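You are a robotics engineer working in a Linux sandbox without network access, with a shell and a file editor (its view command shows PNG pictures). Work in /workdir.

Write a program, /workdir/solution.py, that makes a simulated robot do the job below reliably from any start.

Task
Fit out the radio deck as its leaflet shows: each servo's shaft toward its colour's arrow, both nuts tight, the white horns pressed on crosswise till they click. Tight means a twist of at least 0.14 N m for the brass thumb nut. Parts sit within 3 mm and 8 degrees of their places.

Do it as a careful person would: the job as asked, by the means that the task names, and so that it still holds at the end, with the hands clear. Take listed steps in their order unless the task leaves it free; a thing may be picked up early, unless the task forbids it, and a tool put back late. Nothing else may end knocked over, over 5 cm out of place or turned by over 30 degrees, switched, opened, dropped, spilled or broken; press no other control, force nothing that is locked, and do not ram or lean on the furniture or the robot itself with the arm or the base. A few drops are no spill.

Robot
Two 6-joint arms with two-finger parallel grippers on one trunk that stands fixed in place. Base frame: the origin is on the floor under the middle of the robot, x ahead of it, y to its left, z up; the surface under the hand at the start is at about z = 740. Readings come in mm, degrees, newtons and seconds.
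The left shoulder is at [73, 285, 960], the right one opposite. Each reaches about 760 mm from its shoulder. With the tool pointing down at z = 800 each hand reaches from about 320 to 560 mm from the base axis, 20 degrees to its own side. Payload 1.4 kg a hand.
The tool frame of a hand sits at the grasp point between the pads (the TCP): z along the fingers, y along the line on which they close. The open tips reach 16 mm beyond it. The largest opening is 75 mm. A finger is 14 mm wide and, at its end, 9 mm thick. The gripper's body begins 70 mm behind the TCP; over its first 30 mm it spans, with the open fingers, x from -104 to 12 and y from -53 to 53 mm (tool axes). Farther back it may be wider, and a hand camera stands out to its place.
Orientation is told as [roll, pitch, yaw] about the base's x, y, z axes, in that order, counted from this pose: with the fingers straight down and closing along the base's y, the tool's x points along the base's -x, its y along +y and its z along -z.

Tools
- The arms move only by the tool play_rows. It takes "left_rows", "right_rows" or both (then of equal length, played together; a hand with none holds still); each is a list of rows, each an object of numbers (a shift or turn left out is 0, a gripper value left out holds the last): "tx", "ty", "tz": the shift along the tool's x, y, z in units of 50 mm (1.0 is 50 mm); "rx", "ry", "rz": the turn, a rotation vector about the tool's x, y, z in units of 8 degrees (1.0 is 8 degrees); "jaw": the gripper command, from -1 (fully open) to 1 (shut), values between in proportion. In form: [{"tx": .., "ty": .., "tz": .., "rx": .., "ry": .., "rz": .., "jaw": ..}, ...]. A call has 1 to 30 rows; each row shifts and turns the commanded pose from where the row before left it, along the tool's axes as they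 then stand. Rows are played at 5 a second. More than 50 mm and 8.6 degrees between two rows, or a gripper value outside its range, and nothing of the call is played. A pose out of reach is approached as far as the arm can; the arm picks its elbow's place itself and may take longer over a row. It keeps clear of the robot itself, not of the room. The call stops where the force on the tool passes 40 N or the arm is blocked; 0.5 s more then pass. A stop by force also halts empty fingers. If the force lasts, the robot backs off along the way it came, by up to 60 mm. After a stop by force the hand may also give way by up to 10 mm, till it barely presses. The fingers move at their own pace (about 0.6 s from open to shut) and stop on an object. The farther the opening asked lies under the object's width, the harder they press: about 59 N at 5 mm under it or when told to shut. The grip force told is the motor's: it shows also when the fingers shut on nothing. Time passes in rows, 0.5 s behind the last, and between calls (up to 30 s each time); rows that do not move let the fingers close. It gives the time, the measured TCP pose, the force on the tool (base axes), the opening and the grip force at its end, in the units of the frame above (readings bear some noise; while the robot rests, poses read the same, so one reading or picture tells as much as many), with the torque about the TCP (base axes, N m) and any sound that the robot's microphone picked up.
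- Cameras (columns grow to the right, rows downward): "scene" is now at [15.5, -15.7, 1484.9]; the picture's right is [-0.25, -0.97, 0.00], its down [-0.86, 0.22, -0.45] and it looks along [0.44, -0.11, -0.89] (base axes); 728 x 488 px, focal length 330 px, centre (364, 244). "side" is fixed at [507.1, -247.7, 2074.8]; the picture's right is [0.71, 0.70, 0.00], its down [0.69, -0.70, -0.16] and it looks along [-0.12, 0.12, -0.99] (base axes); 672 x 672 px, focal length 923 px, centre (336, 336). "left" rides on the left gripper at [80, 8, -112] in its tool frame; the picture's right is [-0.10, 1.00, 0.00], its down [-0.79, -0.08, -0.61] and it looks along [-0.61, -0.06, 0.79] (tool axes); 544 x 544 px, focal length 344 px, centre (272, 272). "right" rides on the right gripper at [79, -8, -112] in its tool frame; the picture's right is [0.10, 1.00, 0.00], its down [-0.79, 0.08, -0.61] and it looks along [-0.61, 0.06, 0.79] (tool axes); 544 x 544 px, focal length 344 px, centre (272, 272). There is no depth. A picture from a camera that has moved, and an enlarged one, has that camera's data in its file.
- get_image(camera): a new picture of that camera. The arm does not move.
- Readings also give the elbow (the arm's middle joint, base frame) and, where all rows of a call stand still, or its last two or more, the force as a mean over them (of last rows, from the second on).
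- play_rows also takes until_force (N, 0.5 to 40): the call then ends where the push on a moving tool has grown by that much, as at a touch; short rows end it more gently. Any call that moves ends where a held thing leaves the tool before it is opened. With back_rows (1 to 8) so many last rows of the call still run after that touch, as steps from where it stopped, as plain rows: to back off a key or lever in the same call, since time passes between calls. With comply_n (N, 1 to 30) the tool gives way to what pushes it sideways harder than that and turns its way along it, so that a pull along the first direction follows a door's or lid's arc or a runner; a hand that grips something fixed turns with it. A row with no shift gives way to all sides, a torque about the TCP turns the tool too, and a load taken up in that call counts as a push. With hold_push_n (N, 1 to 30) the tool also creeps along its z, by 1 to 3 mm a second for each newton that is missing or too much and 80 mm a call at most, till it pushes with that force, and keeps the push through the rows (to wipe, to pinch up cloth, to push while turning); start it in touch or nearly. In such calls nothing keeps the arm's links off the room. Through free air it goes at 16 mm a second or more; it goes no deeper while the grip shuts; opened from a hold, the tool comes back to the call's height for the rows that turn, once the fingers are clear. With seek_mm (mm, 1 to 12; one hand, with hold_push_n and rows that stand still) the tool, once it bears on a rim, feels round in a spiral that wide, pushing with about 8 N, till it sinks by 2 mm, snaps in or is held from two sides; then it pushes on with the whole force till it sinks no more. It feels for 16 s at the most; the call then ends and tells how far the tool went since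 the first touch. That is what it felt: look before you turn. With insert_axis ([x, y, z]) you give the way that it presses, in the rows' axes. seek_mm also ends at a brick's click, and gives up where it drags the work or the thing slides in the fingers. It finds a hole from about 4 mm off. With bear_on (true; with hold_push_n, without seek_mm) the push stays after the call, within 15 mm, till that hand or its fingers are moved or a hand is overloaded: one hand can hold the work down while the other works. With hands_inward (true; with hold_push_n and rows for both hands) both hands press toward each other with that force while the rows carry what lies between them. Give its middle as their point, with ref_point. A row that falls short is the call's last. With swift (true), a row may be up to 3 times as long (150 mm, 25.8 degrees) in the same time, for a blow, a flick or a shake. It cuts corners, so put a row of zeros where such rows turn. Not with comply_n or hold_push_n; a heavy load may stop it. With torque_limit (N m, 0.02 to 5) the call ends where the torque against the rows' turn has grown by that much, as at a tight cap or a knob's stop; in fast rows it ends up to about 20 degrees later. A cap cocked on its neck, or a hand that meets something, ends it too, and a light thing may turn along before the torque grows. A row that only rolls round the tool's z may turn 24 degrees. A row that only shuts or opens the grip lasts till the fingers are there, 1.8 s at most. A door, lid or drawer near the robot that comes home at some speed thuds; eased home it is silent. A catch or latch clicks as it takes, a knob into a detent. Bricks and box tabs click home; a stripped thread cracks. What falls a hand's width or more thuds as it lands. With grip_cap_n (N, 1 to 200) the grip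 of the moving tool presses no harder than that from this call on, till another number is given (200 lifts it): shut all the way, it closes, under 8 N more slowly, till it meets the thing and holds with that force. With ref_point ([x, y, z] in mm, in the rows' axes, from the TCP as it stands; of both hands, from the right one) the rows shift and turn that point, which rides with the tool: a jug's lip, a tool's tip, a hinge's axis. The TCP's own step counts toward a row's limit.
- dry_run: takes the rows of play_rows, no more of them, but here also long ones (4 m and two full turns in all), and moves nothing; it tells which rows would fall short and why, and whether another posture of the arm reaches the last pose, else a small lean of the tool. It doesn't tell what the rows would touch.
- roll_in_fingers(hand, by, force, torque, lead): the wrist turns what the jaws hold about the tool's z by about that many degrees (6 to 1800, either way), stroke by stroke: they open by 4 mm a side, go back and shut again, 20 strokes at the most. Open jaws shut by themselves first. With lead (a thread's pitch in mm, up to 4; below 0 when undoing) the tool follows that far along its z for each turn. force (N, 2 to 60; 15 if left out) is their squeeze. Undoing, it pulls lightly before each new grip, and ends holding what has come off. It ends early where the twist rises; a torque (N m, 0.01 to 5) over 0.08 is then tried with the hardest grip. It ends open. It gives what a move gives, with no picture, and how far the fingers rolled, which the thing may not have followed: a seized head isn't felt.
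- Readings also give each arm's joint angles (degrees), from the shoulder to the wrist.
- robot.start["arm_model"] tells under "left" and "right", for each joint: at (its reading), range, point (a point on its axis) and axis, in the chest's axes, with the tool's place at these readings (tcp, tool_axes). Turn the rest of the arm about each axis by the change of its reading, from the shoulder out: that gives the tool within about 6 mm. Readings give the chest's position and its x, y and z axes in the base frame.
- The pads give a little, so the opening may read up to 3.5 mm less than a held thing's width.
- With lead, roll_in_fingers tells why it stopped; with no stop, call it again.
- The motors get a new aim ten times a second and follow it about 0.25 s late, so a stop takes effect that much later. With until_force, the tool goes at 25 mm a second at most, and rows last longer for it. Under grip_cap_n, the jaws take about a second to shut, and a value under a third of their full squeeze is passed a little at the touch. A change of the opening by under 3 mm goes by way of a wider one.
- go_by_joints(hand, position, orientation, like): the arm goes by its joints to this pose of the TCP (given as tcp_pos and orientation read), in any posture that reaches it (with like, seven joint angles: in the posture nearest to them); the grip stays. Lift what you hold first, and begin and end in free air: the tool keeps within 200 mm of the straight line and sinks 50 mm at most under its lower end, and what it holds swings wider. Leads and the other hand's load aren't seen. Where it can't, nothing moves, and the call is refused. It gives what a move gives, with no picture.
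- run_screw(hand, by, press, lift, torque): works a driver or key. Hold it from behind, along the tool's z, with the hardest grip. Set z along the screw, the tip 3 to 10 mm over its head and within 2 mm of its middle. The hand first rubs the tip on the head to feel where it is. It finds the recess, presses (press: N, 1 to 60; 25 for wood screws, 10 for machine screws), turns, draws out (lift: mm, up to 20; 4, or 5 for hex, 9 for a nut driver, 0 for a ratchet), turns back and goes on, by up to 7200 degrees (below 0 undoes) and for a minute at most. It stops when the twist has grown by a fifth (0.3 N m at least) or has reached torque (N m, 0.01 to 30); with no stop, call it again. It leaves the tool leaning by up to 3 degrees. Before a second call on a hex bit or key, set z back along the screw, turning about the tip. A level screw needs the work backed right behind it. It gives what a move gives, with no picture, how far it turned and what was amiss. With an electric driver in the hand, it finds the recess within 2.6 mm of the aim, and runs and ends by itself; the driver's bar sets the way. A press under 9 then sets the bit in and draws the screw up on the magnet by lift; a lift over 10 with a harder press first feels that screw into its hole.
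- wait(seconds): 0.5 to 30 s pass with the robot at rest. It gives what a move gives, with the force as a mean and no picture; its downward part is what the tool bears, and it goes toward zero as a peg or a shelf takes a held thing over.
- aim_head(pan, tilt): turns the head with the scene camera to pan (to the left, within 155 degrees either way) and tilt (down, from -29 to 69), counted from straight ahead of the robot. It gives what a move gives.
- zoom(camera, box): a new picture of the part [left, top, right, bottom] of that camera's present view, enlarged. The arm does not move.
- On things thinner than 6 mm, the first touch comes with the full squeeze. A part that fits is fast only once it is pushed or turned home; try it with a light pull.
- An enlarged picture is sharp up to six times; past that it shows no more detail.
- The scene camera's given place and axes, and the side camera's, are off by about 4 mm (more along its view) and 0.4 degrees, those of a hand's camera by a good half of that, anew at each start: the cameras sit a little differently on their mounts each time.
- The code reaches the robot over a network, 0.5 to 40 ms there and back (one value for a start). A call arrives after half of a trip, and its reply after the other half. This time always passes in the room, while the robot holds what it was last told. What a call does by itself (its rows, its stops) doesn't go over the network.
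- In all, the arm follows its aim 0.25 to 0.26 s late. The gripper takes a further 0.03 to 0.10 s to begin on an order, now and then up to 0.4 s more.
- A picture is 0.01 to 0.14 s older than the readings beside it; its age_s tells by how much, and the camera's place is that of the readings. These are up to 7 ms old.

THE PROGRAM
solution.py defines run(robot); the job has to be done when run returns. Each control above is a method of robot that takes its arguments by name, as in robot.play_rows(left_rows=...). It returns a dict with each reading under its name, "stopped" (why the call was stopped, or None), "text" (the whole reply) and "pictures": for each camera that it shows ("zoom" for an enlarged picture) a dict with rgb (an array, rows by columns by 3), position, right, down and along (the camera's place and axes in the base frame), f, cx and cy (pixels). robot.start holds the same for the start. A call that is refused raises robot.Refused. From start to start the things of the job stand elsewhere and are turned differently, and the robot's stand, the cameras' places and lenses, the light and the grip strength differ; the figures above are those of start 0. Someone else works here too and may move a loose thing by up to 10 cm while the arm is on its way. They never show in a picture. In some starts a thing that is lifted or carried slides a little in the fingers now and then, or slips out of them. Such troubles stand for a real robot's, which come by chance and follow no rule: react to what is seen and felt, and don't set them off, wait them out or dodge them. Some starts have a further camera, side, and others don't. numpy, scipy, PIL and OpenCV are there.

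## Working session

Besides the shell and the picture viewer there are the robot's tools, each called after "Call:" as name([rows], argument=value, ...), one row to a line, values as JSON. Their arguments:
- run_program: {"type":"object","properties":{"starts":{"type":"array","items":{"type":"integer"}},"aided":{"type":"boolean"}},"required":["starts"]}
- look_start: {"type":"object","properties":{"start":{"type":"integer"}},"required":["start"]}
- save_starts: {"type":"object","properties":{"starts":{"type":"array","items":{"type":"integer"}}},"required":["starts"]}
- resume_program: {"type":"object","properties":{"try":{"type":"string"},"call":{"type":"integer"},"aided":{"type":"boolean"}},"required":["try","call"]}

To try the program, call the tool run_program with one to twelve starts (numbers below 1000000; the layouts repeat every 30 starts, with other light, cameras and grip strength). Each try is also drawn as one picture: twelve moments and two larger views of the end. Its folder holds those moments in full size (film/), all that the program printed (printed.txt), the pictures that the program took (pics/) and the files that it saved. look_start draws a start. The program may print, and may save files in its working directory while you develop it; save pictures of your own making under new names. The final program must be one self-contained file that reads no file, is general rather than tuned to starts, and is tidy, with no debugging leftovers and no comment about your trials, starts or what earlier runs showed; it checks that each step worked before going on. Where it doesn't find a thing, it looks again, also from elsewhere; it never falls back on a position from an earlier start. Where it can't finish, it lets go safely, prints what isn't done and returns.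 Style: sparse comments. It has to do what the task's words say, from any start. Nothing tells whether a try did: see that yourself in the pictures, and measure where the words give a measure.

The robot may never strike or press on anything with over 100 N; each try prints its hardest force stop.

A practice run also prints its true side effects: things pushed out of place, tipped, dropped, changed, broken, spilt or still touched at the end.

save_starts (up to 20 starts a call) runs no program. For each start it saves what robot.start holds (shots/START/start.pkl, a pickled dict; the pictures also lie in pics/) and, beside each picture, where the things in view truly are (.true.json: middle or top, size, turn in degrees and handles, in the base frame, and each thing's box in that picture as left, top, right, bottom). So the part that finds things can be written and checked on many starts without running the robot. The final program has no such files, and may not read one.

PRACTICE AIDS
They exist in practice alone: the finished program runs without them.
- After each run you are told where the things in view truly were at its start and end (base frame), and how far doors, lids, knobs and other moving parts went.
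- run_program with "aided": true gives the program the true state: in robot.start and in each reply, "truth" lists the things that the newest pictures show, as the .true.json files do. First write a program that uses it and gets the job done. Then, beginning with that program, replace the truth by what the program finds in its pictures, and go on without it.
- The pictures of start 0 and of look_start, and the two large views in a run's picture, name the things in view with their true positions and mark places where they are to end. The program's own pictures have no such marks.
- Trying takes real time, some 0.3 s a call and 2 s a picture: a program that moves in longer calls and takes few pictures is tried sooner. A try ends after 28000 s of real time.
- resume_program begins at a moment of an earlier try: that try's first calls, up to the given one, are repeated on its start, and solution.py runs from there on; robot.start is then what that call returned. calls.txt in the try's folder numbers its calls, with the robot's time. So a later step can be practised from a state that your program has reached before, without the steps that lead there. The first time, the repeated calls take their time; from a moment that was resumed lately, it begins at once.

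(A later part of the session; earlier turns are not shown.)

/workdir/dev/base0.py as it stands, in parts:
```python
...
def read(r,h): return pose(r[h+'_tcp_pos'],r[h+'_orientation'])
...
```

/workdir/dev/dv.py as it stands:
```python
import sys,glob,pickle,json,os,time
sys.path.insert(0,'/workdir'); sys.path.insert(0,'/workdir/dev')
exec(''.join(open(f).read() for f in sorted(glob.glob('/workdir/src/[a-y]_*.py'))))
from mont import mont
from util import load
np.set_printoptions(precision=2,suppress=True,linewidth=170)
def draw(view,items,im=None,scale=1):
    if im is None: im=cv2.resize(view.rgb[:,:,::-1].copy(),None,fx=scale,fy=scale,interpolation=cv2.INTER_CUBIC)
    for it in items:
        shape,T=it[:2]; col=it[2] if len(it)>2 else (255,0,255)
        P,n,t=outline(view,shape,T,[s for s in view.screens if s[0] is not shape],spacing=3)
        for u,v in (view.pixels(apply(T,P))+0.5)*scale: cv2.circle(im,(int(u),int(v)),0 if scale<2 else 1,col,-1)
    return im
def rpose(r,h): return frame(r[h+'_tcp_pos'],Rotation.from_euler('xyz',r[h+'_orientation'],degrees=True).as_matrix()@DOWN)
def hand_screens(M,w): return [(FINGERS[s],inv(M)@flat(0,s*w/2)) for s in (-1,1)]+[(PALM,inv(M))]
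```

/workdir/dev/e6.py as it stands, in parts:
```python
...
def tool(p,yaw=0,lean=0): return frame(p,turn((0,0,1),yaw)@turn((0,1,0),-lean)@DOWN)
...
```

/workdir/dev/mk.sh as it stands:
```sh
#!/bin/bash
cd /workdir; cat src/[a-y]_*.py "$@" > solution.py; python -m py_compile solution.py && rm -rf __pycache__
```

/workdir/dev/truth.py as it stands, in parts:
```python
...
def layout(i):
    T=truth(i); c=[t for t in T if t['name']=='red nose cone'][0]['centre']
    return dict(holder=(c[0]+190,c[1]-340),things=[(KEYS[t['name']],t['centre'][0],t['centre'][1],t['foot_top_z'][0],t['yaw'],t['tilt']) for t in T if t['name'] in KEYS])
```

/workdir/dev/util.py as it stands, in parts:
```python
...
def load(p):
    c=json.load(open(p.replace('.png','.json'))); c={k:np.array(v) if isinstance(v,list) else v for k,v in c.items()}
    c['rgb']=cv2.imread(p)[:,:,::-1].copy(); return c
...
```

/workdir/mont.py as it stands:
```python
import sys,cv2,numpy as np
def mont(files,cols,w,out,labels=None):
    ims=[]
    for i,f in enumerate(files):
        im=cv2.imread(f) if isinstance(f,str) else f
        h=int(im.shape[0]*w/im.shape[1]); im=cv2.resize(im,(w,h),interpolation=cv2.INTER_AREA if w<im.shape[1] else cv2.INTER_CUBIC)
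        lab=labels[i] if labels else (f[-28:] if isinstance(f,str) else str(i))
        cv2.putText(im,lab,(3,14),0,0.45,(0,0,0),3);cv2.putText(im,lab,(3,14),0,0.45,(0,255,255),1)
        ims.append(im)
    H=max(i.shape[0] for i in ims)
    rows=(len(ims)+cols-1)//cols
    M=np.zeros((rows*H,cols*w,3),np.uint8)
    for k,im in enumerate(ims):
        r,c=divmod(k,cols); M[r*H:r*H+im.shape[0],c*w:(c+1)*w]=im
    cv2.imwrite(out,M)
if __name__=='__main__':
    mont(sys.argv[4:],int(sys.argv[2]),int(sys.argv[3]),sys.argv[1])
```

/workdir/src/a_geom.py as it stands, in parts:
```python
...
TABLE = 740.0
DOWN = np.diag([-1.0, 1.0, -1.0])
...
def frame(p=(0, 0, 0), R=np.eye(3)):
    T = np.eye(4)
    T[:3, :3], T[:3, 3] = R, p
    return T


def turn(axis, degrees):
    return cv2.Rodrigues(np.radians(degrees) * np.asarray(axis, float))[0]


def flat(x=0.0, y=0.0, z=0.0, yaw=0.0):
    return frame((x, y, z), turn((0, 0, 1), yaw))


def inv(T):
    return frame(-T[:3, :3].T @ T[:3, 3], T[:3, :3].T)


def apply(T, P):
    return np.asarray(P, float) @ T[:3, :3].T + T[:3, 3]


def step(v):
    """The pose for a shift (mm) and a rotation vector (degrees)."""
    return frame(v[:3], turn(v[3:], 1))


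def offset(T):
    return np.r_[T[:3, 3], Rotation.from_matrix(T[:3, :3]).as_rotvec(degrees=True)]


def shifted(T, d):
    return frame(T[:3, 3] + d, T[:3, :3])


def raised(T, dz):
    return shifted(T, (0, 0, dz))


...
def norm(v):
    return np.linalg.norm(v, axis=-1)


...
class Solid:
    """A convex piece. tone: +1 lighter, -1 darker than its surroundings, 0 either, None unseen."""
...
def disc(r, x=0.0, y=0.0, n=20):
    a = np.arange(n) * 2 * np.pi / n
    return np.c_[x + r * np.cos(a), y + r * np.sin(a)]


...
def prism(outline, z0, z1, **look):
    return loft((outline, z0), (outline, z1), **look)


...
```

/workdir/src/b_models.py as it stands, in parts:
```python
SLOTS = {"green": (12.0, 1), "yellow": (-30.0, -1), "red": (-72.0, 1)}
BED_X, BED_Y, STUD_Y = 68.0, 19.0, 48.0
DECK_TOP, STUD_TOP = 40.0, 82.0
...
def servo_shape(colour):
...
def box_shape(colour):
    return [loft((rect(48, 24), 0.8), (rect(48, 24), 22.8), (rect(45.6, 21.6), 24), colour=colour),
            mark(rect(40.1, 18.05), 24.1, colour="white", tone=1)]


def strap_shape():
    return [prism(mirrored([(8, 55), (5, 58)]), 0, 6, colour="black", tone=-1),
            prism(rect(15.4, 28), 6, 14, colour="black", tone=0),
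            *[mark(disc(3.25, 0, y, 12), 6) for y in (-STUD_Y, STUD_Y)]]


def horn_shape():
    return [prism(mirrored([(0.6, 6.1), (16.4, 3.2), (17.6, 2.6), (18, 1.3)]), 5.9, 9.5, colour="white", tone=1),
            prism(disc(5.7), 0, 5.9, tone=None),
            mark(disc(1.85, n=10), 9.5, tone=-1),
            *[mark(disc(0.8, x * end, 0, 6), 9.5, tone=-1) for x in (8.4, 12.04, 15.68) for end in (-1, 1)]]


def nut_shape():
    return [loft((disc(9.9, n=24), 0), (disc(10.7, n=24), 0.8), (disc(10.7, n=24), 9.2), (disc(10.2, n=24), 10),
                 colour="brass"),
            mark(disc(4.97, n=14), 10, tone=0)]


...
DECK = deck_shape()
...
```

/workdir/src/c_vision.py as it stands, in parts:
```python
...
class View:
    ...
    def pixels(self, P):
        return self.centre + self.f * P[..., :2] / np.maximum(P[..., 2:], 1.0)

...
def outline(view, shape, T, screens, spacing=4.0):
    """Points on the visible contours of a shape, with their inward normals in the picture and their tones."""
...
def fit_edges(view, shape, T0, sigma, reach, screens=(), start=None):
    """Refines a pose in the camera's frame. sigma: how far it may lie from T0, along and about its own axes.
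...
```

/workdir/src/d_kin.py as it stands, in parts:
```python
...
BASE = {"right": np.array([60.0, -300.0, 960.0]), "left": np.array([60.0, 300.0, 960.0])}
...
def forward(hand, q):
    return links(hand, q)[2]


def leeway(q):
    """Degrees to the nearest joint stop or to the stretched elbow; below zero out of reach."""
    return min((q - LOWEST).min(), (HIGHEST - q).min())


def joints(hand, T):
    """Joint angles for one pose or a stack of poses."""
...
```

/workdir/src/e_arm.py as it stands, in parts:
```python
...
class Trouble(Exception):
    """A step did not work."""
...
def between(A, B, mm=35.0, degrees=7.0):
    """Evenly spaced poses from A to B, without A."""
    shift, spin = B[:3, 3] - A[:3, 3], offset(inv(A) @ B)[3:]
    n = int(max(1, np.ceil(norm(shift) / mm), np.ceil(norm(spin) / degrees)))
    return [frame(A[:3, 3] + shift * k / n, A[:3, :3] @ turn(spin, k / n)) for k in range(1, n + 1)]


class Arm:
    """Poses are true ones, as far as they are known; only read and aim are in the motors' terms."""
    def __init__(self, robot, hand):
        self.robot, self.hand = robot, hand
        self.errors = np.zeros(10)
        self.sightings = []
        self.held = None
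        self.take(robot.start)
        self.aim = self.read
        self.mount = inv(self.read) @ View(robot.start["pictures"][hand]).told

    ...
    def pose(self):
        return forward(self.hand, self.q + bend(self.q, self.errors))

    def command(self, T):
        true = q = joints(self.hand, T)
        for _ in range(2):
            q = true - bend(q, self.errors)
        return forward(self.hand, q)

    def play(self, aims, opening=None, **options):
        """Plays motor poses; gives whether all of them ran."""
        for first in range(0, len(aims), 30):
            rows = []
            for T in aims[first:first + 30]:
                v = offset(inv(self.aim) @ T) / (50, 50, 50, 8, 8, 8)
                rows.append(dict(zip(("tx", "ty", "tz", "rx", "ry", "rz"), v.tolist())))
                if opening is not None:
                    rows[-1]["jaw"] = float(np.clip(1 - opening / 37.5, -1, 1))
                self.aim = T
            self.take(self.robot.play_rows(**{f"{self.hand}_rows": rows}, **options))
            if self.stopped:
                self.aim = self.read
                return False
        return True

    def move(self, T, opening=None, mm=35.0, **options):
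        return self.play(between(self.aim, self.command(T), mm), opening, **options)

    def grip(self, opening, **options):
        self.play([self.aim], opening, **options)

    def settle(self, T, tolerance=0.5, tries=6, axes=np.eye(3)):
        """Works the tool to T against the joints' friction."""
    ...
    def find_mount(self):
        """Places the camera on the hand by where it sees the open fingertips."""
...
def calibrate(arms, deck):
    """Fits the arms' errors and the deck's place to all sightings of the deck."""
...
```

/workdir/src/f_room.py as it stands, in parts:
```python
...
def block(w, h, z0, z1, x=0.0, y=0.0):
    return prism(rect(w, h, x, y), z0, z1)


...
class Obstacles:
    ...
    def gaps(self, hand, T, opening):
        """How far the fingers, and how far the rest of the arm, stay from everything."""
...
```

View /workdir/tmp/m.png

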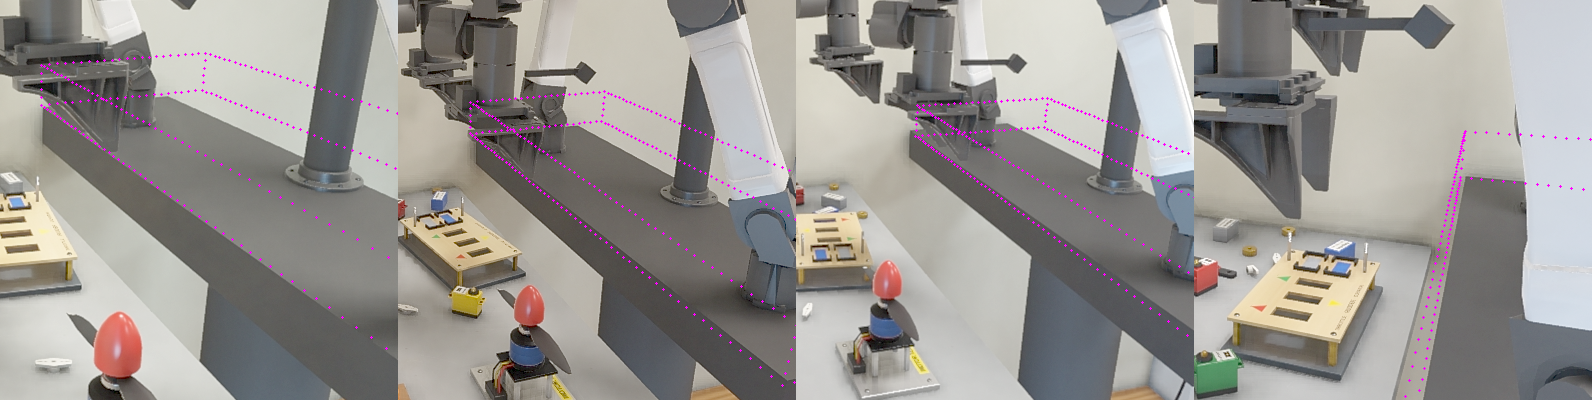

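```bash
cd /workdir
cat >> src/f_room.py <<'E'


STAND = [(block(320, 880, 770, 850), frame()),
         *[(prism(disc(62, *base[:2], 8), 850, 1010), frame()) for base in BASE.values()]]

# The workplace, counted from the horn holder's foot.
SURFACE = block(4000, 4000, -100, 0)
WALLS = [block(4000, 500, -100, 2000, y=-345 - 250),
         Solid([(x, y, z) for x, z in ((40, 0), (230, 270), (600, 270), (600, 0)) for y in (-900, 900)]),
         block(500, 4000, -100, 2000, x=230 + 250)]
FITTINGS = [block(36, 170, 0, 12), *[block(4, 4, 12, 17.5, y=y) for y in (-60, 0, 60)],
            block(100, 100, 0, 12, -190, 340), block(64, 64, 0, 100, -190, 340), block(24, 190, 95, 112, -190, 350),
            block(38, 38, 100, 154, -190, 340), block(50, 210, 0, 40, -25, 330)]
WORK_AREA = np.array([[-340, -345], [40, 280]])

DECK_BULK = [block(224, 130, 0, 9), block(210, 120, 9, DECK_TOP),
             *[block(5, 5, DECK_TOP, STUD_TOP, BED_X, y) for y in (-STUD_Y, STUD_Y)],
             *[block(55, 31, DECK_TOP, DECK_TOP + 6, BED_X, y) for y in (-BED_Y, BED_Y)]]


# ---------------------------------------------------------------- parts

class Kind:
    """holds: (turn of the hand about the part, width, cost); the fingertips go down to tip and bear at pad."""

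    def __init__(self, name, shape, bulk, holds, tip, pad, period):
        self.name, self.shape, self.bulk, self.holds = name, shape, bulk, holds
        self.tip, self.pad, self.period = tip, pad, period
        corners = np.vstack([solid.points for solid in bulk])
        self.corners, self.radius, self.height = corners, norm(corners[:, :2]).max(), corners[:, 2].max()


def servo_kind(colour):
    return Kind(colour + " servo", servo_shape(colour),
                [block(20, 40, 0, 36.5), block(18, 54, 24, 27.5), block(12, 12, 36, 46, y=10)],
                [(90, 20, 0), (-90, 20, 0)], 27, 31.5, 360)


def box_kind(name, colour):
    return Kind(name, box_shape(colour), [block(48, 24, 0, 24)],
                [(0, 24, 0.5), (180, 24, 0.5), (90, 48, 0), (-90, 48, 0)], 11, 17, 180)


SERVOS = {colour: servo_kind(colour) for colour in SLOTS}
RECEIVER, BATTERY = box_kind("receiver", "grey"), box_kind("battery", "blue")
STRAP = Kind("strap", strap_shape(), [block(16, 116, 0, 6), block(16, 28, 6, 14)],
             [(90, 16, 0), (-90, 16, 0)], 2.5, 7, 180)
NUT = Kind("nut", nut_shape(), [prism(disc(11, n=8), 0, 10)], [(a, 21.4, 0) for a in range(0, 360, 15)], 2.5, 6, 15)
HORN = Kind("horn", horn_shape(), [block(36, 12, 0, 9.5)],
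            [(0, 12.2, 0), (180, 12.2, 0), (90, 36, 1), (-90, 36, 1)], 2.5, 7.5, 180)
KINDS = [*SERVOS.values(), RECEIVER, BATTERY, STRAP, NUT, HORN]


class Part:
    def __init__(self, kind, pose):
        self.kind, self.pose, self.fitted = kind, pose, False


class Grasp:
    """tool: the hand's pose in the part's frame."""

    def __init__(self, kind, hold, lean):
        yaw, self.width, self.cost = hold
        self.lean = lean
        self.cost += (lean / 12) ** 2 if abs(lean) < 24 else abs(lean) / 6
        R = turn((0, 0, 1), yaw) @ turn((0, 1, 0), -lean) @ DOWN
        tip = kind.tip + 6.5 * np.sin(np.radians(abs(lean)))
        beyond = max(kind.pad - tip, 1.5) / np.cos(np.radians(lean))
        self.tool = frame((0, 0, tip) - R[:, 2] * beyond * (-1, -1, 0) * -1 - R[:, 2] * 16 + R[:, 2] * (2, 2, 0) * beyond, R)
E
python - <<'E'
s=open('/workdir/src/f_room.py').read()
a=s.index("        self.tool = frame((0, 0, tip)")
s=s[:a]+'''        self.tool = frame(np.r_[R[:2, 2] * beyond, tip] - 16 * R[:, 2], R)
'''
open('/workdir/src/f_room.py','w').write(s)
E
cat > dev/t13.py <<'E'
from dv import *
from truth import layout
K={'red':SERVOS['red'],'green':SERVOS['green'],'yellow':SERVOS['yellow'],'battery':BATTERY,'receiver':RECEIVER,'strap':STRAP,'horn':HORN,'nut':NUT}
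tot=0
for i in range(30):
    L=layout(i); room=flat(*L['holder'],740); out=[]
    P=[(n,flat(x,y,z,yaw)) for n,x,y,z,yaw,t in L['things']]; D=[T for n,T in P if n=='deck'][0]
    for n,T in P:
        if n=='deck': continue
        things=[(s,room) for s in FITTINGS]+[(s,D) for s in DECK_BULK]+[(s,U) for m,U in P if m!='deck' and U is not T and not(m=='horn' and U[2,3]>741 and n=='strap') for s in K[m].bulk]
        O=Obstacles([(s,room) for s in WALLS+[SURFACE]]+STAND,things); best={}
        for hand in ('right','left'):
            c=[]
            for g in sorted((Grasp(K[n],h,l) for h in K[n].holds for l in range(-35,50,5)),key=lambda g:g.cost):
                U=T@g.tool
                if leeway(joints(hand,U))<2: continue
                f,r=O.gaps(hand,U,g.width+8)
                c.append((min(r,8) if f>0.5 else f-10,-g.cost,g.lean))
                if f>0.5 and r>8: break
            best[hand]=max(c) if c else None
        r,l=best['right'],best['left']
        if not(r and r[0]>=8 and abs(r[2])<=25): out.append('%s R%s L%s'%(n,r and (round(float(r[0])),r[2]),l and (round(float(l[0])),l[2])))
    print(i,'; '.join(out))
E
cd dev && time python t13.py
```

```text
0 
1 
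2 horn R(8, 35) L(8, 10)
3 battery R(8, -10) LNone; horn R(8, 35) LNone
4 red RNone L(8, 30); receiver R(2, -30) LNone
5 red R(5, 45) L(8, 30); receiver R(8, 35) LNone; nut R(8, 45) LNone
6 green R(8, 40) LNone; receiver R(7, 45) LNone
7 receiver R(8, 45) LNone; horn R(8, 45) L(8, 0)
8 horn R(-10, 45) L(-10, 45); nut R(4, 45) LNone
9 
10 
11 receiver R(2, -30) LNone; horn R(-5, 45) LNone
12 battery R(8, 35) LNone; receiver R(6, -20) LNone; nut R(3, -20) LNone
13 strap R(-2, 10) LNone; horn R(6, 30) L(8, 0); nut R(7, -35) LNone
14 red R(8, 30) LNone; yellow R(8, -30) L(8, 5)
15 horn R(8, 30) L(8, 0); nut R(8, -30) LNone; nut R(5, -35) LNone
16 yellow R(8, 35) L(8, 0); battery R(-2, -25) LNone; receiver R(6, -25) LNone
17 red RNone LNone; yellow RNone LNone; horn R(-30, 45) LNone; nut R(8, 35) LNone
18 receiver R(8, 40) LNone
19 receiver R(8, 30) LNone; nut R(8, 45) LNone; nut R(-2, 45) LNone
20 horn R(-10, 45) L(-10, 45); nut R(8, 40) LNone
21 green R(6, 15) L(8, 0); receiver R(4, 45) LNone; nut R(2, 45) LNone
22 yellow R(7, 25) L(8, 0); nut R(8, 45) LNone
23 
24 nut R(-5, 40) LNone
25 red R(8, 35) LNone; receiver R(1, 45) LNone
26 horn R(2, 35) LNone; nut R(8, 45) LNone
27 battery R(-1, -20) LNone; receiver R(8, -30) LNone
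28 yellow R(8, 30) L(8, 35); strap R(1, 35) LNone
29 
real	0m31.686s
user	0m30.014s
sys	0m1.856s
```

```bash
cd /workdir && python - <<'E'
s=open('/workdir/src/f_room.py').read()
a=s.index("# ---------------------------------------------------------------- parts")
open('/workdir/src/f_room.py','w').write(s[:a].rstrip()+'\n')
E
cat > src/g_parts.py <<'E'


# ---------------------------------------------------------------- parts and how to hold them

class Grasp:
    """tool: the hand's pose in the part's frame, once the part lies flat between the pads."""

    def __init__(self, yaw, width, tip, top, cost=0.0, lean=0, roll=0, along=0):
        self.width, self.lean, self.roll, self.along = width, lean, roll, along
        self.cost = cost + min((lean / 12) ** 2, abs(lean) / 6) + abs(roll) / 3 + abs(along) / 6
        R = turn((0, 1, 0), -lean) @ DOWN
        tip += 6.5 * np.sin(np.radians(abs(lean)))
        beyond = max((top - tip) / 2, 1.5) / np.cos(np.radians(lean))
        tips = np.r_[R[0, 2] * beyond + along, 0, tip]
        self.tool = flat(yaw=yaw) @ frame(tips - 16 * R[:, 2], R)
        lift = max(0, (width / 2 + 6) * np.sin(np.radians(abs(roll))) - (tip - 2))
        self.entry = flat(yaw=yaw) @ frame(tips + (0, 0, lift), turn((1, 0, 0), roll) @ R) @ flat(z=-16)
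        self.sound = tip + lift + width / 2 * np.sin(np.radians(abs(roll))) < top - 2


def grasps(yaws, width, tip, top, cost=0.0, alongs=(0,), deep=None):
    """All ways to take a part by one pair of sides; slanted ones take it lower down, at deep."""
    found = [Grasp(yaw, width, deep if roll and deep else tip, top, cost, lean, roll, along)
             for yaw in yaws for lean in range(-35, 50, 5) for roll in (0, -8, 8, -16, 16, -25, 25, -35, 35)
             for along in alongs if not roll or lean % 10 == 0]
    return [grasp for grasp in found if grasp.sound]


class Kind:
    def __init__(self, name, shape, bulk, ways, period):
        self.name, self.shape, self.bulk, self.period = name, shape, bulk, period
        self.grasps = sorted(ways, key=lambda grasp: grasp.cost)
        self.corners = np.vstack([solid.points for solid in bulk])
        self.radius, self.height = norm(self.corners[:, :2]).max(), self.corners[:, 2].max()


LENGTHWAYS, CROSSWAYS = (0, 180), (90, -90)
SERVO_GRASPS = grasps(CROSSWAYS, 20, 27, 36, alongs=(0, -10, 10), deep=20) + grasps(LENGTHWAYS, 40, 28.5, 36, 1.5)
BOX_GRASPS = grasps(LENGTHWAYS, 24, 11, 24, alongs=(0, -14, 14)) + grasps(CROSSWAYS, 48, 11, 24, 0.5)
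SERVOS = {colour: Kind(colour + " servo", servo_shape(colour),
                       [block(20, 40, 0, 36.5), block(18, 54, 24, 27.5), block(12, 12, 36, 46, y=10)], SERVO_GRASPS, 360)
          for colour in SLOTS}
RECEIVER = Kind("receiver", box_shape("grey"), [block(48, 24, 0, 24)], BOX_GRASPS, 180)
BATTERY = Kind("battery", box_shape("blue"), [block(48, 24, 0, 24)], BOX_GRASPS, 180)
STRAP = Kind("strap", strap_shape(), [block(16, 116, 0, 6), block(16, 28, 6, 14)],
             grasps(CROSSWAYS, 16, 2.5, 14, alongs=(0, -9, 9)) + grasps(LENGTHWAYS, 28, 7.5, 14, 2), 180)
NUT = Kind("nut", nut_shape(), [prism(disc(11, n=8), 0, 10)], grasps(range(0, 360, 15), 21.4, 2, 10), 15)
HORN = Kind("horn", horn_shape(), [block(36, 12, 0, 9.5)],
            grasps(LENGTHWAYS, 12.2, 2, 9.5) + grasps(CROSSWAYS, 36, 2, 9.5, 1), 180)
KINDS = [*SERVOS.values(), RECEIVER, BATTERY, STRAP, NUT, HORN]


class Part:
    def __init__(self, kind, pose):
        self.kind, self.pose, self.fitted = kind, pose, False
E
cd dev && python - <<'E'
s=open('t13.py').read()
s=s.replace("sorted((Grasp(K[n],h,l) for h in K[n].holds for l in range(-35,50,5)),key=lambda g:g.cost)","K[n].grasps").replace("U=T@g.tool","U=T@g.entry").replace("-g.cost,g.lean))","-g.cost,(g.lean,g.roll,g.along,g.width)))").replace("abs(r[2])<=25","r[1]>-4.3")
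open('t13.py','w').write(s)
E
time python t13.py
```

```text
0 
1 
2 horn R(8, (35, 0, 0, 12.2)) L(8, (10, 0, 0, 12.2))
3 horn R(8, (35, 0, 0, 12.2)) LNone
4 red R(8, (35, 0, 0, 40)) L(8, (30, 0, 0, 20)); receiver R(8, (0, -25, 0, 24)) LNone
5 red R(8, (40, 0, -10, 20)) L(8, (30, 0, 0, 20)); receiver R(8, (-20, -8, 0, 24)) LNone; nut R(8, (45, 0, 0, 21.4)) LNone
6 green R(8, (40, 0, 0, 20)) L(8, (0, 16, 0, 20)); receiver R(8, (40, -8, 0, 48)) LNone
7 receiver R(8, (-10, -8, 14, 24)) LNone; horn R(8, (45, 0, 0, 12.2)) L(8, (0, 0, 0, 12.2))
8 horn R(-11, (45, 0, 0, 12.2)) L(-11, (45, 0, 0, 12.2)); nut R(4, (45, 0, 0, 21.4)) LNone
9 
10 
11 receiver R(8, (30, -25, 0, 24)) LNone; horn R(1, (0, -16, 0, 12.2)) LNone
12 nut R(5, (-10, -8, 0, 21.4)) LNone
13 horn R(6, (30, 0, 0, 12.2)) L(8, (0, 0, 0, 12.2)); nut R(7, (-35, 0, 0, 21.4)) LNone
14 
15 horn R(8, (30, 0, 0, 12.2)) L(8, (0, 0, 0, 12.2)); nut R(8, (-30, 0, 0, 21.4)) LNone; nut R(4, (-35, 0, 0, 21.4)) LNone
16 battery R(8, (10, -16, 0, 48)) LNone; receiver R(8, (-20, -8, 14, 24)) LNone
17 red R(8, (0, 25, 0, 20)) LNone; yellow R(8, (40, 16, 0, 20)) LNone; horn R(-10, (-10, -16, 0, 12.2)) LNone; nut R(8, (35, 0, 0, 21.4)) LNone
18 
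19 nut R(8, (45, 0, 0, 21.4)) LNone; nut R(-2, (45, 0, 0, 21.4)) LNone
20 horn R(-10, (25, 0, 0, 36)) L(-10, (25, 0, 0, 36)); nut R(8, (45, 0, 0, 21.4)) LNone
21 receiver R(8, (40, -8, 0, 24)) LNone; nut R(2, (45, 0, 0, 21.4)) LNone
22 yellow R(8, (20, 8, 0, 20)) L(8, (0, 0, 0, 20)); nut R(8, (45, 0, 0, 21.4)) LNone
23 
24 nut R(-5, (40, 0, 0, 21.4)) LNone
25 receiver R(8, (20, -16, 0, 24)) LNone
26 
27 battery R(8, (30, -16, 0, 24)) LNone; receiver R(8, (-30, 0, 0, 24)) LNone
28 yellow R(8, (35, 0, 0, 20)) L(8, (35, 0, 0, 20))
29 
real	0m42.548s
user	0m42.568s
sys	0m0.144s
```

```bash
cd /workdir
cat > src/h_bench.py <<'E'


# ---------------------------------------------------------------- planning and moving about

CRUISE = TABLE + 150
PARKED = {"right": np.array([5.0, -5, 98, 87, 0, 5]), "left": np.array([35.0, -5, 98, 87, 0, 0])}


def joint_path(hand, A, B):
    a, b = joints(hand, A), joints(hand, B)
    n = int(np.ceil(max(np.abs(b - a).max() / 7, 1)))
    while True:
        path = [forward(hand, q) for q in np.linspace(a, b, n + 1)]
        steps = np.array([offset(inv(P) @ Q) for P, Q in zip(path, path[1:])])
        if norm(steps[:, :3]).max() < 36 and norm(steps[:, 3:]).max() < 7.5:
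            return path[1:]
        n += 1 + n // 5


def above(T, z):
    return raised(T, max(0.0, z - T[2, 3]))


class Bench:
    """What is known of the workplace, and safe ways through it."""

    def __init__(self, robot):
        self.robot = robot
        self.arms = [Arm(robot, "right"), Arm(robot, "left")]
        self.room = self.deck = None
        self.parts = []

    def obstacles(self, *without):
        walls, things = STAND + [(SURFACE, flat(z=TABLE))], []
        if self.room is not None:
            walls += [(solid, self.room) for solid in WALLS]
            things += [(solid, self.room) for solid in FITTINGS]
        if self.deck is not None:
            things += [(solid, self.deck) for solid in DECK_BULK]
        carried = [arm.part for arm in self.arms]
        things += [(solid, part.pose) for part in self.parts if part not in (*without, *carried)
                   for solid in part.kind.bulk]
        return Obstacles(walls, things)

    @staticmethod
    def strain(hand, T, opening, obstacles):
        """How awkward it is to bring the hand down to T."""
        room = leeway(joints(hand, T))
        if room < 2 or leeway(joints(hand, above(T, CRUISE))) < 0:
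            return np.inf
        fingers, rest = obstacles.gaps(hand, raised(T, 2), opening)
        if fingers < 1.2 or rest < 4:
            return np.inf
        return max(0, 10 - room) / 3 + max(0, 3.5 - fingers) * 2 + max(0, 15 - rest) ** 2 / 10

    def route(self, arm, T, opening):
        start, obstacles = arm.pose, self.obstacles()
        inward = np.array([380.0, 0.35 * BASE[arm.hand][1], 0.0])
        best = -np.inf, None
        for z, pull_a, pull_b in itertools.product((CRUISE, CRUISE + 55), (0, 0.5), (0, 0.5)):
            A, B = above(start, z), above(T, z)
            A2, B2 = (shifted(P, (inward - P[:3, 3]) * (pull, pull, 0)) for P, pull in ((A, pull_a), (B, pull_b)))
            if min(leeway(joints(arm.hand, P)) for P in (A2, B2)) < -3:
                continue
            middle = between(A, A2) + joint_path(arm.hand, A2, B2) + between(B2, B)
            gap = min(min(obstacles.gaps(arm.hand, P, opening)) for P in middle)
            gap -= min(12, *(min(obstacles.gaps(arm.hand, P, opening)) for P in (A, B))) + 1e-3 * len(middle)
            if gap > best[0]:
                best = gap, between(start, A) + middle + between(B, T)
            if gap > -1:
                break
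        if best[1] is None:
            raise Trouble("no way for the arm")
        path = best[1]
        return [P for P, Q in zip(path, [start] + path) if norm(offset(inv(Q) @ P)) > 0.5] or [T]

    def travel(self, arm, T, opening=None):
        for other in self.arms:
            if other is not arm:
                self.park(other)
        arm.parked = False
        arm.follow(self.route(arm, T, max(arm.width, opening or 0)), opening)

    def park(self, arm):
        if not arm.parked:
            arm.follow(self.route(arm, forward(arm.hand, PARKED[arm.hand]), arm.width))
            arm.parked = True

    def ways_to_take(self, arm, part, grasps, limit):
        obstacles = self.obstacles(part, *self.riders(part))
        for grasp in grasps:
            if grasp.cost > limit():
                return
            T = part.pose @ grasp.entry
            cost, opening = min((self.strain(arm.hand, T, grasp.width + play, obstacles) + extra, grasp.width + play)
                                for play, extra in ((14, 0), (7, 1)))
            if cost < np.inf:
                yield cost + grasp.cost + (arm.hand == "left"), grasp, opening

    def riders(self, part):
        return [other for other in self.parts if other is not part and not other.fitted
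                and other.pose[2, 3] > part.pose[2, 3] + 3
                and min(solid.gap(apply(inv(part.pose) @ other.pose, (0, 0, 0))) for solid in part.kind.bulk) < 8]

    def plan_direct(self, part, goals, most_lean):
        """The cheapest (cost, arm, grasp, opening, goal) that takes the part straight to a goal."""
        best, obstacles, known = [np.inf], self.obstacles(part), {}
        grasps = [g for g in part.kind.grasps if not g.roll and not g.along and abs(g.lean) <= most_lean]
        for arm in self.arms:
            for cost, grasp, opening in self.ways_to_take(arm, part, grasps, lambda: best[0]):
                for goal in goals:
                    T = goal @ grasp.tool
                    key = arm.hand, *T[:3].round(1).ravel(), grasp.width
                    if key not in known:
                        twist = abs(joints(arm.hand, T)[5]) / 120
                        known[key] = self.strain(arm.hand, T, grasp.width + 5, obstacles) + twist
                    if cost + known[key] < best[0]:
                        best = [cost + known[key], arm, grasp, opening, goal]
        return best

    def plan_take(self, part):
        best = [np.inf]
        for arm in self.arms:
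            for cost, grasp, opening in self.ways_to_take(arm, part, part.kind.grasps, lambda: best[0]):
                if cost < best[0]:
                    best = [cost, arm, grasp, opening]
        return best

    def free_spots(self, part):
        """Places on the table with room around them, the roomy and handy ones first."""
        (x0, y0), (x1, y1) = WORK_AREA + np.outer((1, -1), (1, 1)) * (part.kind.radius + 20)
        grid = apply(self.room, [(x, y, 3) for x in np.arange(x0, x1, 15) for y in np.arange(y0, y1, 15)])
        points = self.obstacles(part).points
        room = np.array([norm(points[:, :2] - p[:2]).min() for p in grid]) - part.kind.radius
        on_deck = DECK_BULK[0].gap(apply(inv(self.deck), grid)) < 0
        worth = np.minimum(room, 45) - norm(grid[:, :2] - (420, -150)) / 15
        return [grid[i, :2] for i in np.argsort(-worth) if room[i] > 10 and not on_deck[i]]

    def plan_rest(self, arm, part, grasp, goals, most_lean):
        """Where to set the part down so that it can be taken straight to a goal."""
        obstacles, best = self.obstacles(part), [np.inf, None]
        onward = [(other, g) for other in self.arms for g in part.kind.grasps
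                  if not g.roll and not g.along and abs(g.lean) <= most_lean and g.lean % 10 == 0]
        onward = [(cost, other, g) for other, g in onward if (cost := g.cost + (other.hand == "left") + min(
            self.strain(other.hand, goal @ g.tool, g.width + 5, obstacles) for goal in goals[::max(1, len(goals) // 8)])) < np.inf]
        onward = sorted(onward, key=lambda way: way[0])[:6]
        for rank, spot in enumerate(self.free_spots(part)):
            if not onward or rank / 10 + onward[0][0] > best[0]:
                break
            for yaw in range(0, 360, 30):
                P = flat(*spot, TABLE, yaw)
                cost = rank / 10 + self.strain(arm.hand, P @ grasp.tool, grasp.width + 10, obstacles)
                if cost + onward[0][0] < best[0]:
                    cost += min(extra + self.strain(other.hand, P @ g.tool, g.width + 14, obstacles)
                                + max(0, 25 - leeway(joints(other.hand, P @ g.tool))) / 20 for extra, other, g in onward)
                    if cost < best[0]:
                        best = [cost, P]
        return best[1]
E
python - <<'E'
s=open('/workdir/src/e_arm.py').read()
s=s.replace("        self.held = None\n","        self.part = self.held = None\n        self.parked = self.adrift = False\n")
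s=s.replace('''            if self.stopped:
                self.aim = self.read
                return False
        return True
''','''            if self.stopped or "hold_push_n" in options:
                self.aim, self.adrift = self.read, True
            if self.stopped:
                return False
        return True

    def follow(self, path, opening=None):
        """Goes through free air, and takes the chance to learn where the robot's own aim lies."""
        if not self.play([self.command(T) for T in path], opening):
            raise Trouble(f"the {self.hand} arm was stopped on its way")
        miss = offset(inv(self.aim) @ self.read)
        self.aim = self.aim @ step(miss * (1.0 if self.adrift or norm(miss) > 6 else 0.25))
        self.adrift = False
''')
open('/workdir/src/e_arm.py','w').write(s)
E
cat > dev/t14.py <<'E'
from dv import *
from truth import layout
K={'red':SERVOS['red'],'green':SERVOS['green'],'yellow':SERVOS['yellow'],'battery':BATTERY,'receiver':RECEIVER,'strap':STRAP,'horn':HORN,'nut':NUT}
class Rb: pass
def bench(i):
    r=Rb(); r.start=pickle.load(open(f'/workdir/shots/{i}/start.pkl','rb')); B=Bench(r); L=layout(i); B.room=flat(*L['holder'],740)
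    for n,x,y,z,yaw,t in L['things']:
        if n=='deck': B.deck=flat(x,y,z,yaw)
        else: B.parts.append(Part(K[n],flat(x,y,z,yaw)))
    return B
def jobs(B):
    J=[(SERVOS[c],flat(x,0,DECK_TOP-24.5,0 if s>0 else 180)) for c,(x,s) in SLOTS.items()]
    J+=[(RECEIVER,flat(BED_X,BED_Y,DECK_TOP)),(BATTERY,flat(BED_X,-BED_Y,DECK_TOP)),(STRAP,flat(BED_X,0,DECK_TOP+24))]
    J+=[(NUT,flat(BED_X,y,DECK_TOP+30)) for y in (-48,48)]+[(HORN,flat(x,10*s,DECK_TOP-24.5+39.3)) for x,s in SLOTS.values()]
    return J
if __name__=='__main__':
  for i in map(int,sys.argv[1:]):
    B=bench(i); out=[]; t0=time.time()
    for kind,g in jobs(B):
        goals=[B.deck@g@flat(yaw=a) for a in range(0,360,kind.period)]; ml=0 if kind is NUT else 25
        c=[(B.plan_direct(p,goals,ml),p) for p in B.parts if p.kind is kind and not p.fitted]
        if not c: continue
        d,p=min(c,key=lambda a:a[0][0])
        if d[0]<6: out.append('%s %.1f%s'%(kind.name[:3],d[0],'L'*(d[1].hand=='left')))
        else:
            t=B.plan_take(p); P=B.plan_rest(t[1],p,t[2],goals,ml) if t[0]<np.inf else None
            if P is not None: p.pose=P
            out.append('%s [%.0f: %.0f%s>%.1f]'%(kind.name[:3],d[0],t[0],'L'*(t[0]<99 and t[1].hand=='left'),B.plan_direct(p,goals,ml)[0]))
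        p.pose=goals[0]; p.fitted=True
    print(i,'%.0fs'%(time.time()-t0),', '.join(out),flush=True)
E
cd dev && (python t14.py $(seq 0 14) > ../tmp/a.txt & python t14.py $(seq 15 29) > ../tmp/b.txt; wait; cat ../tmp/a.txt ../tmp/b.txt)
```

```text
0 2s gre 0.5, yel 1.4L, red 5.1, rec 0.9, bat 0.9, str 0.4, nut 0.0, nut 0.0, hor 1.4, hor 2.2, hor 3.8
1 3s gre 3.0, yel 0.4, red 0.3, rec 5.9, bat 0.6, str 0.1, nut 0.0, nut [8: 1>0.1], hor 1.1, hor 2.2, hor 2.5L
2 3s gre 2.7, yel 4.6L, red 2.8, rec 2.0, bat 0.6, str 1.6, nut 0.0, nut [8: 0>0.0], hor 1.2, hor 2.2, hor 5.1L
3 4s gre 0.2, yel 2.6, red 0.3, rec [inf: 1>0.6], bat [9: 4>0.6], str 0.1, nut 0.1, nut 0.0, hor 1.2, hor 2.9, hor [inf: 6>1.3]
4 4s gre 0.2, yel 2.0, red [inf: 8L>0.1], rec [inf: 9>0.8], bat [13: 0>0.7], str 1.0, nut 0.0, nut 0.1, hor 1.9, hor 2.7, hor [inf: 2L>2.0]
5 8s gre 4.8, yel 0.9, red [inf: 7L>0.3], rec [inf: 6>0.6], bat 0.6, str 1.7, nut [7: 3>0.0], nut [inf: 8>0.0], hor 1.9, hor [inf: 5>2.2], hor [inf: 4L>1.3]
6 5s gre [inf: 8>0.1], yel 3.0, red [6: 1L>0.2], rec [inf: 13>0.6], bat 1.3, str 3.1, nut 0.0, nut [inf: 8>0.0], hor 1.1, hor 2.1, hor 5.2
7 4s gre 0.9, yel 4.3L, red 0.3, rec [inf: 6>0.6], bat 0.6, str 0.1, nut 0.0, nut 3.6, hor 1.3, hor 5.2L, hor [6: 4>1.3]
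8 8s gre 0.2, yel [inf: 0>0.3], red 0.3, rec 0.6, bat 0.7, str 0.2, nut 0.0, nut [inf: 10>0.0], hor 1.2, hor 2.9, hor [19: 18>1.3]
9 2s gre 0.3, yel 0.2, red 2.1, rec 0.9, bat 2.4, str 0.4, nut 0.0, nut 0.0, hor 1.3, hor 1.2, hor 2.1
10 3s gre 0.4, yel 1.3L, red 1.8, rec 0.8, bat 0.8, str 0.3, nut 0.0, nut 0.0, hor 1.3, hor 2.1, hor 1.4
11 4s gre 0.4, yel 0.4, red 1.3L, rec [inf: 14>0.8], bat 0.9, str 0.6, nut 0.0, nut 0.0, hor 1.4, hor 2.0, hor [inf: inf>inf]
12 7s gre 0.1, yel 0.4, red 0.2, rec [inf: 3>0.5], bat [14: 5>0.5], str 0.0, nut 0.0, nut [inf: 7>0.0], hor 1.1, hor 2.1, hor 1.9
13 8s gre [inf: 0>0.3], yel 3.1, red 1.9, rec 1.0, bat 1.5, str [inf: 7>0.5], nut [inf: 10>inf], nut 0.0, hor 2.0, hor [inf: 6>1.3], hor [inf: 7L>2.2]
14 3s gre 0.4, yel 4.3L, red [8: 4>0.2], rec 0.8, bat 0.8, str 0.3, nut 0.4, nut 0.0, hor 1.3, hor 1.2, hor 3.4L
15 9s gre 0.3, yel 4.6, red 0.4, rec 0.7, bat 1.4, str 0.2, nut [inf: 8>0.0], nut [inf: 17>0.1], hor 2.0, hor 5.2L, hor [14: 3L>1.5]
16 7s gre 0.1, yel [inf: 1L>0.2], red 1.9, rec [inf: 5>0.6], bat [inf: 12>0.6], str 0.1, nut 0.0, nut [inf: 2L>0.0], hor 1.1, hor 2.2, hor 2.0
17 6s gre 0.0, yel [inf: 15>0.0], red [inf: 9>0.1], rec 2.2, bat 0.6, str 2.8, nut [inf: 7>0.0], nut [inf: 5>0.4], hor [7: 4>1.0], hor [16: 6>1.9], hor [inf: inf>inf]
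18 3s gre 0.1, yel 0.9, red 3.0, rec [inf: 5>0.5], bat 3.3, str 0.0, nut 0.0, nut 0.0, hor 1.1, hor 2.1, hor 1.9
19 9s gre 0.2, yel 0.2, red 1.0, rec [inf: 3>0.6], bat [inf: 1>0.6], str 0.1, nut [inf: 8>0.0], nut [inf: 16>0.0], hor 1.2, hor 2.2, hor 1.3
20 5s gre 0.2, yel 2.4, red 0.3, rec 0.6, bat 0.6, str 0.1, nut 0.2, nut [inf: 6>0.0], hor 1.2, hor 2.2, hor 2.2
21 9s gre [14: 1L>0.1], yel 2.0, red 0.2, rec [inf: 10>0.5], bat 4.7, str 0.0, nut 0.0, nut [inf: inf>inf], hor 1.1, hor 2.1, hor 1.2
22 5s gre 0.8, yel 4.3L, red 2.5, rec 0.8, bat 0.8, str 0.3, nut 0.2, nut [inf: 5>0.0], hor 1.2, hor 1.2, hor 2.3
23 3s gre 0.1, yel 0.2, red 0.2, rec [6: 6>0.5], str 0.0, nut 0.3, nut 0.0, hor 1.1, hor 2.1, hor 1.2
24 7s gre 2.3, yel 3.2L, red 1.9L, rec 0.5, bat 2.1, str 0.1, nut 0.0, nut [inf: 11>0.0], hor 1.1, hor 2.1, hor 2.8
25 3s gre 2.3, yel 1.6, red 4.7, rec [inf: 10>0.6], bat 0.6, str 0.1, nut 0.0, nut 0.1, hor 1.1, hor 2.1, hor 5.4
26 6s gre [inf: 1L>0.1], yel 2.0, red 1.8, rec 0.5, bat 0.5, str 1.2, nut 0.0, nut [inf: 5>0.0], hor 1.1, hor 2.1, hor 1.2
27 5s gre 2.1, yel 0.2, red 1.5L, rec [inf: 7>0.5], bat [inf: 10>0.5], str 0.0, nut 0.0, nut 0.0, hor 1.1, hor 2.1, hor 1.2
28 5s gre 1.9, yel [inf: 6>1.9], red 2.1, rec 1.4, bat [8: 6>0.7], str 4.0, nut 0.0, nut [inf: 5>0.0], hor 1.4, hor 4.1, hor 5.5
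29 4s gre 3.1, yel 1.0, red 1.5L, rec [15: 0>0.6], bat [inf: 0>0.6], str 0.1, nut 0.2, nut 4.1, hor 1.2, hor 2.9, hor 5.8L
```

```bash
cd /workdir
cat > src/j_hands.py <<'E'


# ---------------------------------------------------------------- taking and bringing

def sight(view, shape, guess, sigma, reach, screens=()):
    """fit_edges for poses in the room."""
    T, found, H = fit_edges(view, shape, inv(view.pose) @ guess, sigma, reach, screens)
    return view.pose @ T, found, H


def facing(P, yaw, lean, distance):
    """A pose of the hand whose camera sees P, that far ahead of the fingers."""
    R = turn((0, 0, 1), yaw) @ turn((0, 1, 0), -lean) @ DOWN
    return frame(P - R @ (50 - 0.27 * distance, 0, distance), R)


class Hands(Bench):
    def screens(self, view, *without):
        """What may hide other things in this picture."""
        camera = inv(view.pose)
        return [(part.kind.shape, camera @ part.pose) for part in self.parts
                if part not in without and norm(part.pose[:3, 3] - view.pose[:3, 3]) < 330]

    def see_deck(self, arm, view, reach=6.0, guess=None):
        guess = self.deck if guess is None else guess
        sigma = np.array([1, 1, 0.7, 0.25, 0.25, 0.3]) * reach
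        D, found, H = sight(view, DECK, guess, sigma, reach, self.screens(view))
        if found < 0.7:
            raise Trouble("the deck is not where it was")
        arm.sightings.append((arm.q, inv(view.pose) @ D, H))
        return D

    def learn(self, arm):
        """Looks at the deck from several sides, to learn how far the arm lies from its readings."""
        if len(arm.sightings) >= 3:
            return
        middle, obstacles = apply(self.deck, (0, 0, DECK_TOP)), self.obstacles()
        bearing = np.degrees(np.arctan2(*(middle - BASE[arm.hand])[1::-1]))
        for twist, lean in ((0, 10), (55, 0), (20, 30), (-55, 0), (-20, -12)):
            views = [facing(middle, bearing + twist * share, lean + more, distance) for distance in (150, 220, 300)
                     for more in (0, 15, 30) for share in (1, 0.4)]
            T = next((T for T in views if T[2, 3] > CRUISE - 20 and self.strain(arm.hand, T, 75, obstacles) < 1), None)
            if T is None:
                continue
            self.travel(arm, T, 75)
            if not arm.sightings:
                arm.find_mount()
            self.see_deck(arm, arm.look(), 16 if len(arm.sightings) < 2 else 8)
            self.deck = calibrate(self.arms, self.deck)

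    def see_part(self, arm, part, reach=5.0):
        corners = apply(part.pose, part.kind.corners)
        view = arm.look(np.vstack([corners + (x, y, 0) for x in (-8, 8) for y in (-8, 8)]))
        sigma = (8, 8, 1.5, 0.5, 0.5, 12)
        pose, found, _ = sight(view, part.kind.shape, part.pose, sigma, reach, self.screens(view, part))
        if found < 0.6:
            raise Trouble(f"the {part.kind.name} is not where it was")
        part.pose = pose

    def see_held(self, arm, view):
        part = arm.part
        sigma = np.r_[np.abs(inv(arm.held)[:3, :3]) @ (3, 0.6, 3), np.abs(inv(arm.held)[:3, :3]) @ (1, 4, 1.5)]
        pose, found, _ = sight(view, part.kind.shape, arm.pose @ arm.held, sigma, 3)
        if found < 0.55:
            raise Trouble(f"the {part.kind.name} is not in the fingers as it was")
        arm.held, part.pose = inv(arm.pose) @ pose, pose

    def take(self, arm, part, grasp, opening):
        self.learn(arm)
        rise = part.kind.height + 12
        self.travel(arm, raised(part.pose @ grasp.entry, rise), opening)
        self.see_part(arm, part)
        T = part.pose @ grasp.entry
        arm.move(raised(T, rise / 2))
        arm.move(raised(T, 2), mm=6)
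        arm.settle(T, 1.0, 3)
        arm.grip(0)
        arm.part, arm.held, arm.grasp = part, inv(grasp.tool), grasp
        print('grip',arm.width,offset(inv(T)@arm.pose))
        arm.follow(between(arm.pose, raised(T, 35), 12))
        self.see_held(arm, arm.look(apply(arm.pose @ arm.held, part.kind.corners)))
        print('held',offset(grasp.tool@arm.held))

    def let_go(self, arm, rise=40, play=6):
        part = arm.part
        part.pose = arm.pose @ arm.held
        arm.grip(arm.grasp.width + play)
        arm.part = None
        arm.follow(between(arm.pose, raised(arm.pose, rise), 12))

    def align(self, arm, goal, tolerance=0.6):
        """Brings the held part to a goal given in the deck's frame; gives the deck's pose as seen from there."""
        for attempt in range(4):
            arm.part.pose = arm.pose @ arm.held
            view = arm.look(apply(self.deck @ goal, [(x, y, z) for x in (-45, 45) for y in (-45, 45) for z in (-5, 25)]))
            self.see_held(arm, view)
            D = self.see_deck(arm, view, 4.0)
            miss = offset(inv(D @ goal) @ arm.part.pose)
            print('miss',miss)
            if norm(miss[:2]) < tolerance and norm(miss[3:]) < 1.0 or attempt == 3:
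                return D
            T = D @ goal @ inv(arm.held)
            arm.nudge(T)
            arm.settle(T, tolerance * 0.7, 4)
E
python - <<'E'
s=open('/workdir/src/e_arm.py').read()
s=s.replace('''    def grip(self''','''    def nudge(self, T, mm=10.0, **options):
        """Moves the aim by as much as the tool lies from T."""
        goal = self.command(T)
        aim = frame(self.aim[:3, 3] + goal[:3, 3] - self.read[:3, 3], self.aim[:3, :3] @ self.read[:3, :3].T @ goal[:3, :3])
        return self.play(between(self.aim, aim, mm), **options)

    def grip(self''').replace("self.part = self.held = None","self.part = self.held = self.grasp = None")
open('/workdir/src/e_arm.py','w').write(s)
E
cat > dev/dbg.py <<'E'

# ======== debugging wrappers
import os,pickle,sys,time,traceback,builtins
np.set_printoptions(precision=1,suppress=True,linewidth=200)
os.makedirs('dbg',exist_ok=True); LOG=open('log.txt','w',buffering=1); CALLS=[0]
def log(*a): builtins.print(CALLS[0],*a,file=LOG)
def say(*a): builtins.print(*a); log(*a)
print=log
_fit=fit_edges
def dbg_draw(view,shape,T,found,screens=()):
    if not hasattr(view,'im'): view.im=view.rgb[:,:,::-1].copy(); view.k=0
    P,n,t=outline(view,shape,T,view.screens+list(screens),spacing=5)
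    for u,v in view.pixels(apply(T,P)): cv2.circle(view.im,(int(round(u)),int(round(v))),0,(255,0,255),-1)
    view.k+=1; cv2.putText(view.im,'%.2f'%found,(500,14*view.k),0,0.45,(0,0,255),1)
    cv2.imwrite('dbg/%03d.jpg'%getattr(view,'call',0),view.im,[1,92])
_sight=sight
def sight(view,shape,guess,sigma,reach,screens=(),*a,**k):
    T,found,H=_sight(view,shape,guess,sigma,reach,screens,*a,**k)
    dbg_draw(view,shape,inv(view.pose)@T,found,screens); log('  sight',len(shape),'%.2f'%found,offset(inv(guess)@T))
    return T,found,H
_look=Arm.look
def look(self,*a,**k):
    v=_look(self,*a,**k); v.call=CALLS[0]; cv2.imwrite('dbg/%03d.jpg'%v.call,v.rgb[:,:,::-1],[1,92]); return v
Arm.look=look
SKIP=('time_s','left_','right_','chest','head pan','right joints','left joints')
class Spy:
    def __init__(s,robot): s.r=robot; s.start=robot.start; s.Refused=robot.Refused
    def __getattr__(s,name):
        def call(**k):
            CALLS[0]+=1; r=getattr(s.r,name)(**k)
            if name not in('zoom','get_image'):
                h='left' if 'left_rows' in k or k.get('hand')=='left' else 'right'
                extra=[l for l in r['text'].split('\n') if not l.startswith(SKIP)]
                opts={a:(len(b) if a.endswith('rows') and isinstance(b,list) else b) for a,b in k.items()}
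                if extra or len(opts)>1 or VERBOSE: log('   ',name,opts,r.get(h+'_tcp_pos'),r.get(h+'_orientation'),'F',r.get(h+'_ft_force'),'T',r.get(h+'_wrist_torque'),'w',r.get(h+'_grip_width'),r.get(h+'_gripper_force'),*extra)
            return r
        return call
VERBOSE=False
E
cat > dev/mkknown.py <<'E'
from truth import layout
open('/workdir/dev/known.py','w').write('LAYOUTS='+repr([layout(i) for i in range(30)])+'''
def seed(B,i):
    K={'red':SERVOS['red'],'green':SERVOS['green'],'yellow':SERVOS['yellow'],'battery':BATTERY,'receiver':RECEIVER,'strap':STRAP,'horn':HORN,'nut':NUT}
    L=LAYOUTS[i]; B.room=flat(*L['holder'],740)
    for n,x,y,z,yaw,t in L['things']:
        if n=='deck': B.deck=flat(x,y,z,yaw)
        else: B.parts.append(Part(K[n],flat(x,y,z,yaw)))
''')
E
(cd dev; python mkknown.py)
cat > dev/e7.py <<'E'
VERBOSE=True
def run(robot):
    B=Hands(Spy(robot)); seed(B,9)
    for c,(x,s) in SLOTS.items():
        g=flat(x,0,DECK_TOP-24.5,0 if s>0 else 180); part=[p for p in B.parts if p.kind is SERVOS[c]][0]
        cost,arm,grasp,opening,goal=B.plan_direct(part,[B.deck@g],25); log(c,cost,grasp.width,grasp.lean)
        B.take(arm,part,grasp,opening); log(arm.errors,offset(B.deck))
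        B.travel(arm,raised(B.deck@g@inv(arm.held),24.5+12))
        D=B.align(arm,raised(g,24.5+4))
        rel=lambda: offset(inv(D@g)@arm.pose@arm.held)
        arm.nudge(raised(arm.pose,-14),mm=3,until_force=6); log('rel',rel())
        if rel()[2]>21:
            arm.play([arm.aim]*3,hold_push_n=10,seek_mm=3); log('rel',rel())
        arm.nudge(raised(arm.pose,-rel()[2]-6),mm=3,until_force=12); log('rel',rel())
        v=arm.look(); part.pose=arm.pose@arm.held; B.see_held(arm,v); D=B.see_deck(arm,v); log('seen',rel())
        B.let_go(arm); part.fitted=True
        v=arm.look(); D=B.see_deck(arm,v); part.pose=sight(v,part.kind.shape,D@g,(2,2,3,2,2,2),4)[0]; log('final',offset(inv(D@g)@part.pose))
E
dev/mk.sh dev/dbg.py dev/known.py dev/e7.py
```

```text
(no output)
```

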